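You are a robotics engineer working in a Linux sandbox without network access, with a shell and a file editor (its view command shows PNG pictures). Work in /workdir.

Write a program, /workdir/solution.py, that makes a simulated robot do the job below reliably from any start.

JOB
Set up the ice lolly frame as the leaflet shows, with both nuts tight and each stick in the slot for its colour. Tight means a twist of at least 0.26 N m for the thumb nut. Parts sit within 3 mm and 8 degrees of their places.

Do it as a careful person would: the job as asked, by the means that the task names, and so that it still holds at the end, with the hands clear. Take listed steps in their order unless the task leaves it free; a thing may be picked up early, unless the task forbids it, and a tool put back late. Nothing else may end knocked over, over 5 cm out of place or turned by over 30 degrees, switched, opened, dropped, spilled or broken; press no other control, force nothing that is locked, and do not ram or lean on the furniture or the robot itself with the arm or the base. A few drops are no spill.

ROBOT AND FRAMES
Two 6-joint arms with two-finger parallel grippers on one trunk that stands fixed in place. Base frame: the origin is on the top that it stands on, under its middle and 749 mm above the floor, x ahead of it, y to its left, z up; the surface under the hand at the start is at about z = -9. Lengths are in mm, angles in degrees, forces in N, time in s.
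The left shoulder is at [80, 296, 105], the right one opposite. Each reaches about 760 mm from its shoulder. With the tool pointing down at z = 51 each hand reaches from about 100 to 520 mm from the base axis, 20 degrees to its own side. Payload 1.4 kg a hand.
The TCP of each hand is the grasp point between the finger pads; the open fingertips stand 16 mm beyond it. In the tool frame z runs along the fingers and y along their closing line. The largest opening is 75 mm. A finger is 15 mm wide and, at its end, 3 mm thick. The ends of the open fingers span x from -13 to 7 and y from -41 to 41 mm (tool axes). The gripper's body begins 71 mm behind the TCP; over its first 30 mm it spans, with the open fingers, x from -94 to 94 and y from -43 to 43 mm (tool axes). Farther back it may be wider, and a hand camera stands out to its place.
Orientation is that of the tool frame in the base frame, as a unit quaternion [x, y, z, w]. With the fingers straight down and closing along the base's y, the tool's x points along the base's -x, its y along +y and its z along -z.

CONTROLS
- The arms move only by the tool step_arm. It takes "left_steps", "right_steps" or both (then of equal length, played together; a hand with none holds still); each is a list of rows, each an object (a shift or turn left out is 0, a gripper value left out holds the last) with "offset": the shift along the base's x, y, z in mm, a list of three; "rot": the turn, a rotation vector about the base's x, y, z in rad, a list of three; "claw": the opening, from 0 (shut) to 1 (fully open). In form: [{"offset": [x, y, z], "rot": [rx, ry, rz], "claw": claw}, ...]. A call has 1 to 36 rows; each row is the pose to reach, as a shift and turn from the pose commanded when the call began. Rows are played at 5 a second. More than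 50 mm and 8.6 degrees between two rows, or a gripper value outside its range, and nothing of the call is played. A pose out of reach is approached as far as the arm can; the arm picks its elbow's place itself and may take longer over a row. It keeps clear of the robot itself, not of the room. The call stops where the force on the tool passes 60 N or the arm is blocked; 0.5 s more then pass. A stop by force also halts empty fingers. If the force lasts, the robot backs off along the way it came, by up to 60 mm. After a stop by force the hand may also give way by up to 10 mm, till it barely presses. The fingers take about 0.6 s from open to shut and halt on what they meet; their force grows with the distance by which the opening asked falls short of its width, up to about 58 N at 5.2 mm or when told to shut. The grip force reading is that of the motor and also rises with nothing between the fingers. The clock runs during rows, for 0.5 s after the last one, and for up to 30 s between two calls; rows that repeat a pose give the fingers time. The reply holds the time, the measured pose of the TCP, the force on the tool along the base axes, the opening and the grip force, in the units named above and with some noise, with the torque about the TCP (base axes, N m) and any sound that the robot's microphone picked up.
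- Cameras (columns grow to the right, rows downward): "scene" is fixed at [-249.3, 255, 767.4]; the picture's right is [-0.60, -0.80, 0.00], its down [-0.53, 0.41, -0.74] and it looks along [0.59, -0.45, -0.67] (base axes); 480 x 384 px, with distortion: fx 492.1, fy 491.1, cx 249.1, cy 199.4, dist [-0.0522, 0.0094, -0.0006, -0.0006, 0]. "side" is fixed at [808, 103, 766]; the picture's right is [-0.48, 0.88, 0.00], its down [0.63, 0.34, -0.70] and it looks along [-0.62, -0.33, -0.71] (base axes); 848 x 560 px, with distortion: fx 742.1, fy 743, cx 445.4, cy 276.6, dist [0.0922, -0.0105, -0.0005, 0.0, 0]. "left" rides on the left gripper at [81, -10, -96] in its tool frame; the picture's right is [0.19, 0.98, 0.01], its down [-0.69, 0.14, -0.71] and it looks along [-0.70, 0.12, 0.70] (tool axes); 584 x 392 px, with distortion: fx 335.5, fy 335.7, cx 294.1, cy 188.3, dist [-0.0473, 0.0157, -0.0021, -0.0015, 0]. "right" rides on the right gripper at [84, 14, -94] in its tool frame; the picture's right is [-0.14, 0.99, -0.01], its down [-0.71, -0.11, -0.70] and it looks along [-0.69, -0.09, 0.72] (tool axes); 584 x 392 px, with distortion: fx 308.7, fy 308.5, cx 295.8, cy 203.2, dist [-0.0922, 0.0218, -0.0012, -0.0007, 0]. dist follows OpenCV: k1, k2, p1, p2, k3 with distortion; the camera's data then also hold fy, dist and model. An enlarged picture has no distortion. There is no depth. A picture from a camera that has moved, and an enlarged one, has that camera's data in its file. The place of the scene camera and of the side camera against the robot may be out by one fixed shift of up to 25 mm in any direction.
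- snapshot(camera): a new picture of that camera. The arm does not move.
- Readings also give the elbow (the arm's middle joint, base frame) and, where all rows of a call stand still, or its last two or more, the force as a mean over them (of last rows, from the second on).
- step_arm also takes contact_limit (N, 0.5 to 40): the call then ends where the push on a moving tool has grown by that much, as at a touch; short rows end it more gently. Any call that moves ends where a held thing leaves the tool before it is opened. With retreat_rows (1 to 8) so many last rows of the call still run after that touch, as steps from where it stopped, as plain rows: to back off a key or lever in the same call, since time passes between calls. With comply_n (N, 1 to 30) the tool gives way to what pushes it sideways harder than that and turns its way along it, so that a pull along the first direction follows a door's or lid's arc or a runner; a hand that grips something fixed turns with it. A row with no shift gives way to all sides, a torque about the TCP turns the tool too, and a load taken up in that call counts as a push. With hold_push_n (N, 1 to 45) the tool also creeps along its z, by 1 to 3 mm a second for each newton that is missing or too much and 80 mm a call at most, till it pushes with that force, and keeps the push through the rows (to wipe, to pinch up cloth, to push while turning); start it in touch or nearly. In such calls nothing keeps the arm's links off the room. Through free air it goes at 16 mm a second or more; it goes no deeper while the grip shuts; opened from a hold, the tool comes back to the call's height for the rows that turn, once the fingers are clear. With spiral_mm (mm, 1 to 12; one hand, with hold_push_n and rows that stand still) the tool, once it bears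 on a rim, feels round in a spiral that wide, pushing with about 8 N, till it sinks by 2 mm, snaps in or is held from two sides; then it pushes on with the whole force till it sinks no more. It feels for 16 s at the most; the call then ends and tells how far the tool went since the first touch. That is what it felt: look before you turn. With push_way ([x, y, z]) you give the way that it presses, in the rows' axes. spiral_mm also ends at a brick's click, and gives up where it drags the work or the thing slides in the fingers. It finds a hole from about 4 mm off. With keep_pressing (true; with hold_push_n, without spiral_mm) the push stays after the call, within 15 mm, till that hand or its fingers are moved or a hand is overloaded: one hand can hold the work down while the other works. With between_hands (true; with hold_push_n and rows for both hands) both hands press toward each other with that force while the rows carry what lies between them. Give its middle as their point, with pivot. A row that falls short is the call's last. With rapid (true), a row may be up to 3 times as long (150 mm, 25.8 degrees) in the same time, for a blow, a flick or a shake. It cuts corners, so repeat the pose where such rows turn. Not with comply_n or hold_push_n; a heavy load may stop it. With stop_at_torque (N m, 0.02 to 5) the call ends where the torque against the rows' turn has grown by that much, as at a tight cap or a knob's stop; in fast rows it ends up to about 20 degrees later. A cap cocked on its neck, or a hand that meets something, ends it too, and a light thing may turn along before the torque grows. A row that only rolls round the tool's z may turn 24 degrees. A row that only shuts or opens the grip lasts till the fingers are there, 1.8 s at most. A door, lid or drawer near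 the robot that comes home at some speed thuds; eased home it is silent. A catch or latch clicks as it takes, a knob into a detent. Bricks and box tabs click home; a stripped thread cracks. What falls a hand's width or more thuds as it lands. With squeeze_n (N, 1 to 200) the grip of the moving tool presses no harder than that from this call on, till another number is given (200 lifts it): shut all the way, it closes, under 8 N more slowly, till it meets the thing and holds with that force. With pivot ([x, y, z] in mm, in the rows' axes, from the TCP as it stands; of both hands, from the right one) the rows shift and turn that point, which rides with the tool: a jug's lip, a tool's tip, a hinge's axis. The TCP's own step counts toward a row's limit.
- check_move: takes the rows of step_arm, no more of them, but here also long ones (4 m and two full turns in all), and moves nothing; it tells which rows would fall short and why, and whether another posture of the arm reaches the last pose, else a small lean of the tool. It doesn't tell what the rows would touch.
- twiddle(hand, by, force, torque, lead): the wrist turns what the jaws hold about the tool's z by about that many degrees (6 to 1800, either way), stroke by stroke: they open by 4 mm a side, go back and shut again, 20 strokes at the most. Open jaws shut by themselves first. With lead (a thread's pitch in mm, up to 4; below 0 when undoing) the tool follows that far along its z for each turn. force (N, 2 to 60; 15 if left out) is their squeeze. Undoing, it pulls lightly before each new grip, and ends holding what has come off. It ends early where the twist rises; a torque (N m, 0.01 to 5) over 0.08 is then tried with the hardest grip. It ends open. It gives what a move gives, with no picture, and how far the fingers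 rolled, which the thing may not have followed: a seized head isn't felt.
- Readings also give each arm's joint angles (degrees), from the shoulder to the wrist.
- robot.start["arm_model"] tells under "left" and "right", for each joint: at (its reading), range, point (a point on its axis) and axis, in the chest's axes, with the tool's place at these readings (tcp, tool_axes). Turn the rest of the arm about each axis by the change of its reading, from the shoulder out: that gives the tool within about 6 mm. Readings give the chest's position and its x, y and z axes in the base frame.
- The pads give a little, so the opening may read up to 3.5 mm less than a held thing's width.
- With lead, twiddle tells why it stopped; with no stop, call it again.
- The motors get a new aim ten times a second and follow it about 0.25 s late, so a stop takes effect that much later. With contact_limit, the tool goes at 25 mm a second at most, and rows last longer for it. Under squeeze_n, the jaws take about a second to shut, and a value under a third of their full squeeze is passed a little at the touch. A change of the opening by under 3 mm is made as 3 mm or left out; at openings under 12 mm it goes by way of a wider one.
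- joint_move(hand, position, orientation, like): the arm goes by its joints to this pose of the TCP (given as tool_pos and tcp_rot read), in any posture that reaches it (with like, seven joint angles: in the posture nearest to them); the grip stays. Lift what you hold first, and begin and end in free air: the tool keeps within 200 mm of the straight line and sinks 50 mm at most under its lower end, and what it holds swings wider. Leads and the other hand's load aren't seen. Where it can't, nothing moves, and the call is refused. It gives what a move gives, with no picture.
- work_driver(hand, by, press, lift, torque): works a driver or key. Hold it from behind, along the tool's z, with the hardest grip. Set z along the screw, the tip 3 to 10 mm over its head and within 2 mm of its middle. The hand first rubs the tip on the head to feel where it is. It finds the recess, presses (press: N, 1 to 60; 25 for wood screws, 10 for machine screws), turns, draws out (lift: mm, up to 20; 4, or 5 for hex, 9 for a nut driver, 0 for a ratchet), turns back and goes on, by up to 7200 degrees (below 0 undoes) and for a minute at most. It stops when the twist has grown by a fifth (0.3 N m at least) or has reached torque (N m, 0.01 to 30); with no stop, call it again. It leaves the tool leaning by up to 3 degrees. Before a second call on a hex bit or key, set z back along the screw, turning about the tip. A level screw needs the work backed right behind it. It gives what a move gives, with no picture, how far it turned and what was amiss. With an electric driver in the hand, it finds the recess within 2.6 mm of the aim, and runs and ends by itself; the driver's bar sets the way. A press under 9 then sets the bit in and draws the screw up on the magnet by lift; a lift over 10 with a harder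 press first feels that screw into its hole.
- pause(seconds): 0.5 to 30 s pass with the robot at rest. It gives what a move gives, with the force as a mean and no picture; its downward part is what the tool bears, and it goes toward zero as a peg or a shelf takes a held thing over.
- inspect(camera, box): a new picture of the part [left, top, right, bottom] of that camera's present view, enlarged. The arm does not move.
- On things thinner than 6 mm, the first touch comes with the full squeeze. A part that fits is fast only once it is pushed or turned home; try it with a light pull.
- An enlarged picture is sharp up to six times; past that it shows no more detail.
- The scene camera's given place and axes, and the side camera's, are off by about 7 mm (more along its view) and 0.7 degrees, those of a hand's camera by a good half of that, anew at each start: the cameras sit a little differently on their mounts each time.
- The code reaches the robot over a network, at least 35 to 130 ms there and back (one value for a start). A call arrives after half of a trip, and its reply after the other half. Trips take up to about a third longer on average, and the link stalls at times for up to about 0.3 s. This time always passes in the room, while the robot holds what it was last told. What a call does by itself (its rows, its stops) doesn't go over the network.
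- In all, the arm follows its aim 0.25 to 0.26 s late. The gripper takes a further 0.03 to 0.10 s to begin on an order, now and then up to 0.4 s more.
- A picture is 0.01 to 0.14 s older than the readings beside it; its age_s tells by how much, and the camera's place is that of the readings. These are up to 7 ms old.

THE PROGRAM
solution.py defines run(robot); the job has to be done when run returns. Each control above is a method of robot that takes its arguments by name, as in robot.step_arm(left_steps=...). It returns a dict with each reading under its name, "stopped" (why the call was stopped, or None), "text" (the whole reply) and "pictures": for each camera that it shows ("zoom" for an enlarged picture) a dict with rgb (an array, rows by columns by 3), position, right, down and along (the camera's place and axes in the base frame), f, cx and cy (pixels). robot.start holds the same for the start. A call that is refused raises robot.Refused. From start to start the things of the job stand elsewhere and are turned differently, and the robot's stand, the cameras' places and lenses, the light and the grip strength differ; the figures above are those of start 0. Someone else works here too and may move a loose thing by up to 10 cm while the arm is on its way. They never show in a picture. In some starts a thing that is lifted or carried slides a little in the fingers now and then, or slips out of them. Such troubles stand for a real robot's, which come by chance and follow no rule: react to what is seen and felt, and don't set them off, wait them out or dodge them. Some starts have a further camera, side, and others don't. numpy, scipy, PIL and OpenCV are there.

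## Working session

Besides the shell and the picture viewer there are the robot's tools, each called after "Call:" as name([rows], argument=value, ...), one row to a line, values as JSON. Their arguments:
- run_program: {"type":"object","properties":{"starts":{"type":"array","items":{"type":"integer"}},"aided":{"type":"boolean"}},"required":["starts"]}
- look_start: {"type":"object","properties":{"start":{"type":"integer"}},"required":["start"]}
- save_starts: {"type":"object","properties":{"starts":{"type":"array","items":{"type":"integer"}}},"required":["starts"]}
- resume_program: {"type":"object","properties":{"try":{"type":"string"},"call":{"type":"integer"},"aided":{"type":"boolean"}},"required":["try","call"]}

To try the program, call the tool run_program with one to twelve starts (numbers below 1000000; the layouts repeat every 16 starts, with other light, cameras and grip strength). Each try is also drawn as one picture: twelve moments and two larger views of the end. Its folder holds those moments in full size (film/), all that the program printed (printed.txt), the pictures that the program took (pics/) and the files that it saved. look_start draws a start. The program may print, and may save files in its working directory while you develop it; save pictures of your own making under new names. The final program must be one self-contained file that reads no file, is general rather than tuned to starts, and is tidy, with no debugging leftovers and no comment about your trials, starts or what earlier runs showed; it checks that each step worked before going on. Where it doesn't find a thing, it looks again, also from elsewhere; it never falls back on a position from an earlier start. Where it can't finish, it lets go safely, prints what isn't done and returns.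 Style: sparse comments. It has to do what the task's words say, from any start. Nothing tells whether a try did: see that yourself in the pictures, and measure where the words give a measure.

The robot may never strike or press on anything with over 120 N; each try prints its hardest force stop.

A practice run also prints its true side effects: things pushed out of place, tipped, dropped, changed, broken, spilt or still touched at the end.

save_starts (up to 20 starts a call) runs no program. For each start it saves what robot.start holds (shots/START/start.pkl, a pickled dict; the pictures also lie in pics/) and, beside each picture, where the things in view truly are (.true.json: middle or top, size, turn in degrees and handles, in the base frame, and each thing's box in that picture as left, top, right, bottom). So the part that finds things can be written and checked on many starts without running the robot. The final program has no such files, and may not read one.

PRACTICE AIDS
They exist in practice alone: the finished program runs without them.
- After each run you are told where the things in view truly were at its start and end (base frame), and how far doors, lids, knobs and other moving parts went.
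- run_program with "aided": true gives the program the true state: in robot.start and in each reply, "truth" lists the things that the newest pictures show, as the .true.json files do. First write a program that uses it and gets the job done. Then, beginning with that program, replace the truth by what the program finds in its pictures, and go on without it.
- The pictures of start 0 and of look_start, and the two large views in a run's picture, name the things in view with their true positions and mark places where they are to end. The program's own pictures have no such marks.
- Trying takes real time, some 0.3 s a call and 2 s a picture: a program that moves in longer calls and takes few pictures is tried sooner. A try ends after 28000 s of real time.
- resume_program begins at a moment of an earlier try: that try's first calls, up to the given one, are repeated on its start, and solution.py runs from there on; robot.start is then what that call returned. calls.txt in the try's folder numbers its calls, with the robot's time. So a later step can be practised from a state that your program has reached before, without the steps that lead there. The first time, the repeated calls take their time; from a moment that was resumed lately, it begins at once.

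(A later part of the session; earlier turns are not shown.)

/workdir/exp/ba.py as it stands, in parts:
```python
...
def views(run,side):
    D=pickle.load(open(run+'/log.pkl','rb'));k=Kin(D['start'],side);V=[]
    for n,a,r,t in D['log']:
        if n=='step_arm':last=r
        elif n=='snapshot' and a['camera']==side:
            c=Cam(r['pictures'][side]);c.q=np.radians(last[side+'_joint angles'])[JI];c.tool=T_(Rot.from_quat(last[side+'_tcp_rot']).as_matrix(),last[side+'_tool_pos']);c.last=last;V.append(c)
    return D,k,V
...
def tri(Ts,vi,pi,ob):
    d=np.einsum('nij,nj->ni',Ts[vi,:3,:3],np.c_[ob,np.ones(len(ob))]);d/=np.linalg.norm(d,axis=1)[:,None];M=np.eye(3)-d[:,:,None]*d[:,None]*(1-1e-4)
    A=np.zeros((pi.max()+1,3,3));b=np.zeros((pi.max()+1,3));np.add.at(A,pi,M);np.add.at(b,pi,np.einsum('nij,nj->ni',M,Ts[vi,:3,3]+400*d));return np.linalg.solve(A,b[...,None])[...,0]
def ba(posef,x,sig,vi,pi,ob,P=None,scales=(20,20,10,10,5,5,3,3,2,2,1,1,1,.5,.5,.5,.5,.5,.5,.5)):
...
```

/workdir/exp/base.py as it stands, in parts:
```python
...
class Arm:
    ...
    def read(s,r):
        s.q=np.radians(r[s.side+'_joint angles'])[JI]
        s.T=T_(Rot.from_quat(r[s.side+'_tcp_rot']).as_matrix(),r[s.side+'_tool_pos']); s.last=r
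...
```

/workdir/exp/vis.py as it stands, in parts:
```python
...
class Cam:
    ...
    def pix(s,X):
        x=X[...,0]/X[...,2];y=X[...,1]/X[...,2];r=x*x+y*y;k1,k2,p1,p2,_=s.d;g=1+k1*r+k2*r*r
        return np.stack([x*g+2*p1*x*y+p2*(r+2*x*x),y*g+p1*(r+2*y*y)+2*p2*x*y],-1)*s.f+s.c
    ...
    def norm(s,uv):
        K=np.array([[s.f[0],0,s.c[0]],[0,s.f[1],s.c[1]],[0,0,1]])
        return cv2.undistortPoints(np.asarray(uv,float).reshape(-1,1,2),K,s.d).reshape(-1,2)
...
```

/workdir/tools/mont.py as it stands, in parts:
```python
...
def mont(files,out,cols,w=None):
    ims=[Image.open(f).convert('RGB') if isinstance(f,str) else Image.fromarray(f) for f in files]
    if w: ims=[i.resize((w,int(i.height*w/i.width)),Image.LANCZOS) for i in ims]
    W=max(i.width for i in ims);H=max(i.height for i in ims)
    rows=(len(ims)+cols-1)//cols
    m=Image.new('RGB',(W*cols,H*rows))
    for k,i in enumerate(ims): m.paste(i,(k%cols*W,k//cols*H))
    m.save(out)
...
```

View /tmp/a.png

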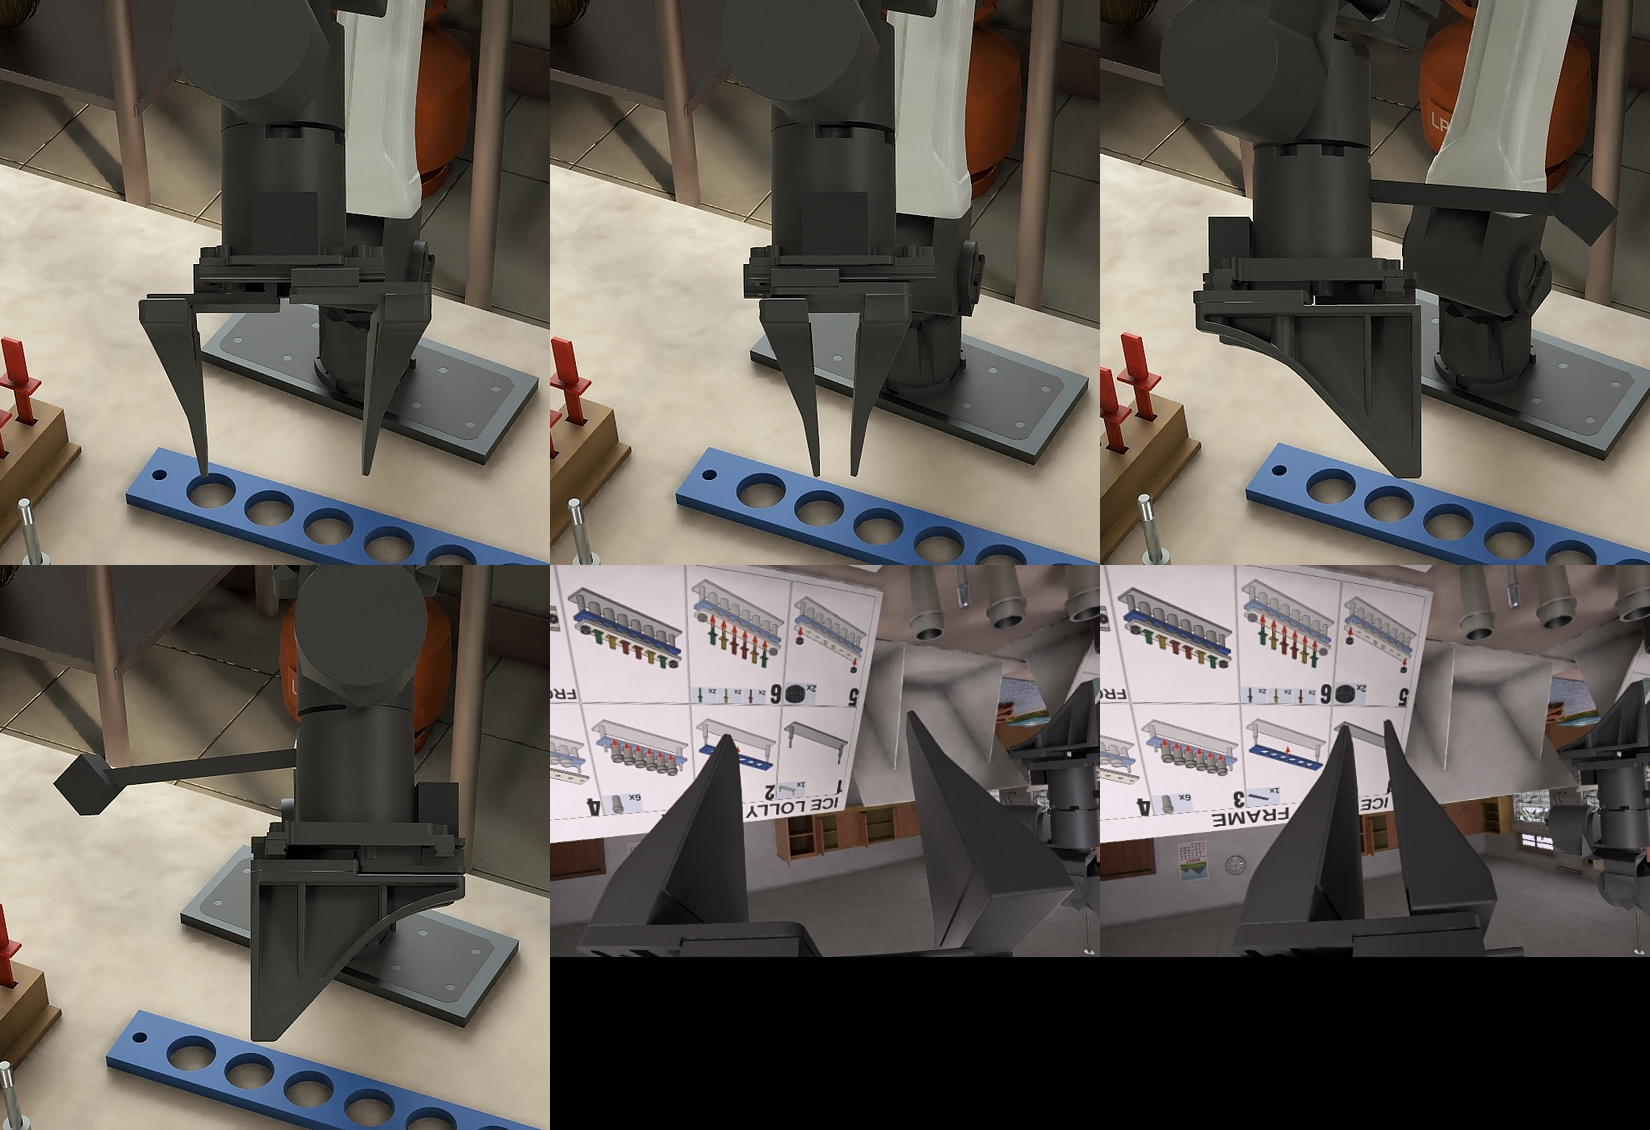

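```bash
cd /workdir
cat > /tmp/l.py <<'E'
exec(open('exp/ba.py').read())
import sys;sys.path.append('tools');from mont import mont
ims=[]
for rn,side in [('runs/005_start0','right'),('runs/005_start3','left'),('runs/005_start12','right')]:
    D,k,V=views(rn,side);st,TC,Q,vi,pi,ob=pickle.load(open(f'/tmp/ba_{rn[-2:]}_{side}.pkl','rb'));Ts=pickle.load(open(f'/tmp/ep_{rn[-2:]}_{side}.pkl','rb'))[3]
    S=[t for t in st['truth'] if 'stand' in t['name']][0];z=S['foot_top_z'][0]
    P=tri(Ts,vi,pi,ob);P=P[(P[:,0]>400)&(P[:,0]<700)&(P[:,2]>20)&(abs(P[:,1]-S['centre'][1])<250)];rng=np.random.default_rng(0);best=[]
    for i in range(500):
        a,b,c=P[rng.choice(len(P),3,False)];n=np.cross(b-a,c-a);n/=np.linalg.norm(n)+1e-9;g=P[abs((P-a)@n)<1]
        if len(g)>len(best) and n.any():best=g
    m=best.mean(0);n=np.linalg.svd(best-m)[2][2];n*=np.sign(n[2]);r=np.cross([0,0,1],n);r/=np.linalg.norm(r);up=np.cross(n,r);o=m+up*(z-m[2])/up[2];o+=r*((S['centre']-o)@r)
    print(rn,'lean',np.degrees(np.arcsin(n[2])),'yaw',np.degrees(np.arctan2(r[1],r[0])),'foot',o,np.linalg.norm((o-S['centre'])[:2]))
    u,w=np.meshgrid(np.arange(-260,260,.5),np.arange(330,-20,-.5));G=o+u[...,None]*r+w[...,None]*up;L=[]
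    dark=np.mean([v.rgb.max(2)<95 for v in V],0)>.8
    mask=~cv2.dilate(cv2.morphologyEx(dark.astype(np.uint8),cv2.MORPH_CLOSE,np.ones((31,31))),np.ones((15,15))).astype(bool)
    acc=0;ws=1e-20
    for v,T in zip(V,Ts):
        X=(G-T[:3,3])@T[:3,:3];p=v.pix(X).astype(np.float32);wt=cv2.remap(mask.astype(np.float32),p[...,0],p[...,1],1)*(X[...,2]>30)*(np.abs(X[...,:2]).max(2)<1.1*X[...,2])*((T[:3,3]-o)@n/np.linalg.norm(X,axis=2)**3*1e4)**4
        acc=acc+cv2.remap(v.rgb,p[...,0],p[...,1],1)*wt[...,None];ws=ws+wt[...,None]
    ims.append((acc/ws).astype(np.uint8))
mont(ims[:1]+ims[2:],'/tmp/a.png',2)
E
python3 /tmp/l.py
```

```text
runs/005_start0 lean 30.123969093254743 yaw -87.80770257493324 foot [ 492.16 -212.52   -9.  ] 143.26330377637257
runs/005_start3 lean 30.115881605294586 yaw -104.61593918934192 foot [498.86  69.96  -7.  ] 150.7338590261272
runs/005_start12 lean 30.120590669402993 yaw -95.53295477618774 foot [ 441.58 -264.78   -1.  ] 153.29223388274568
```

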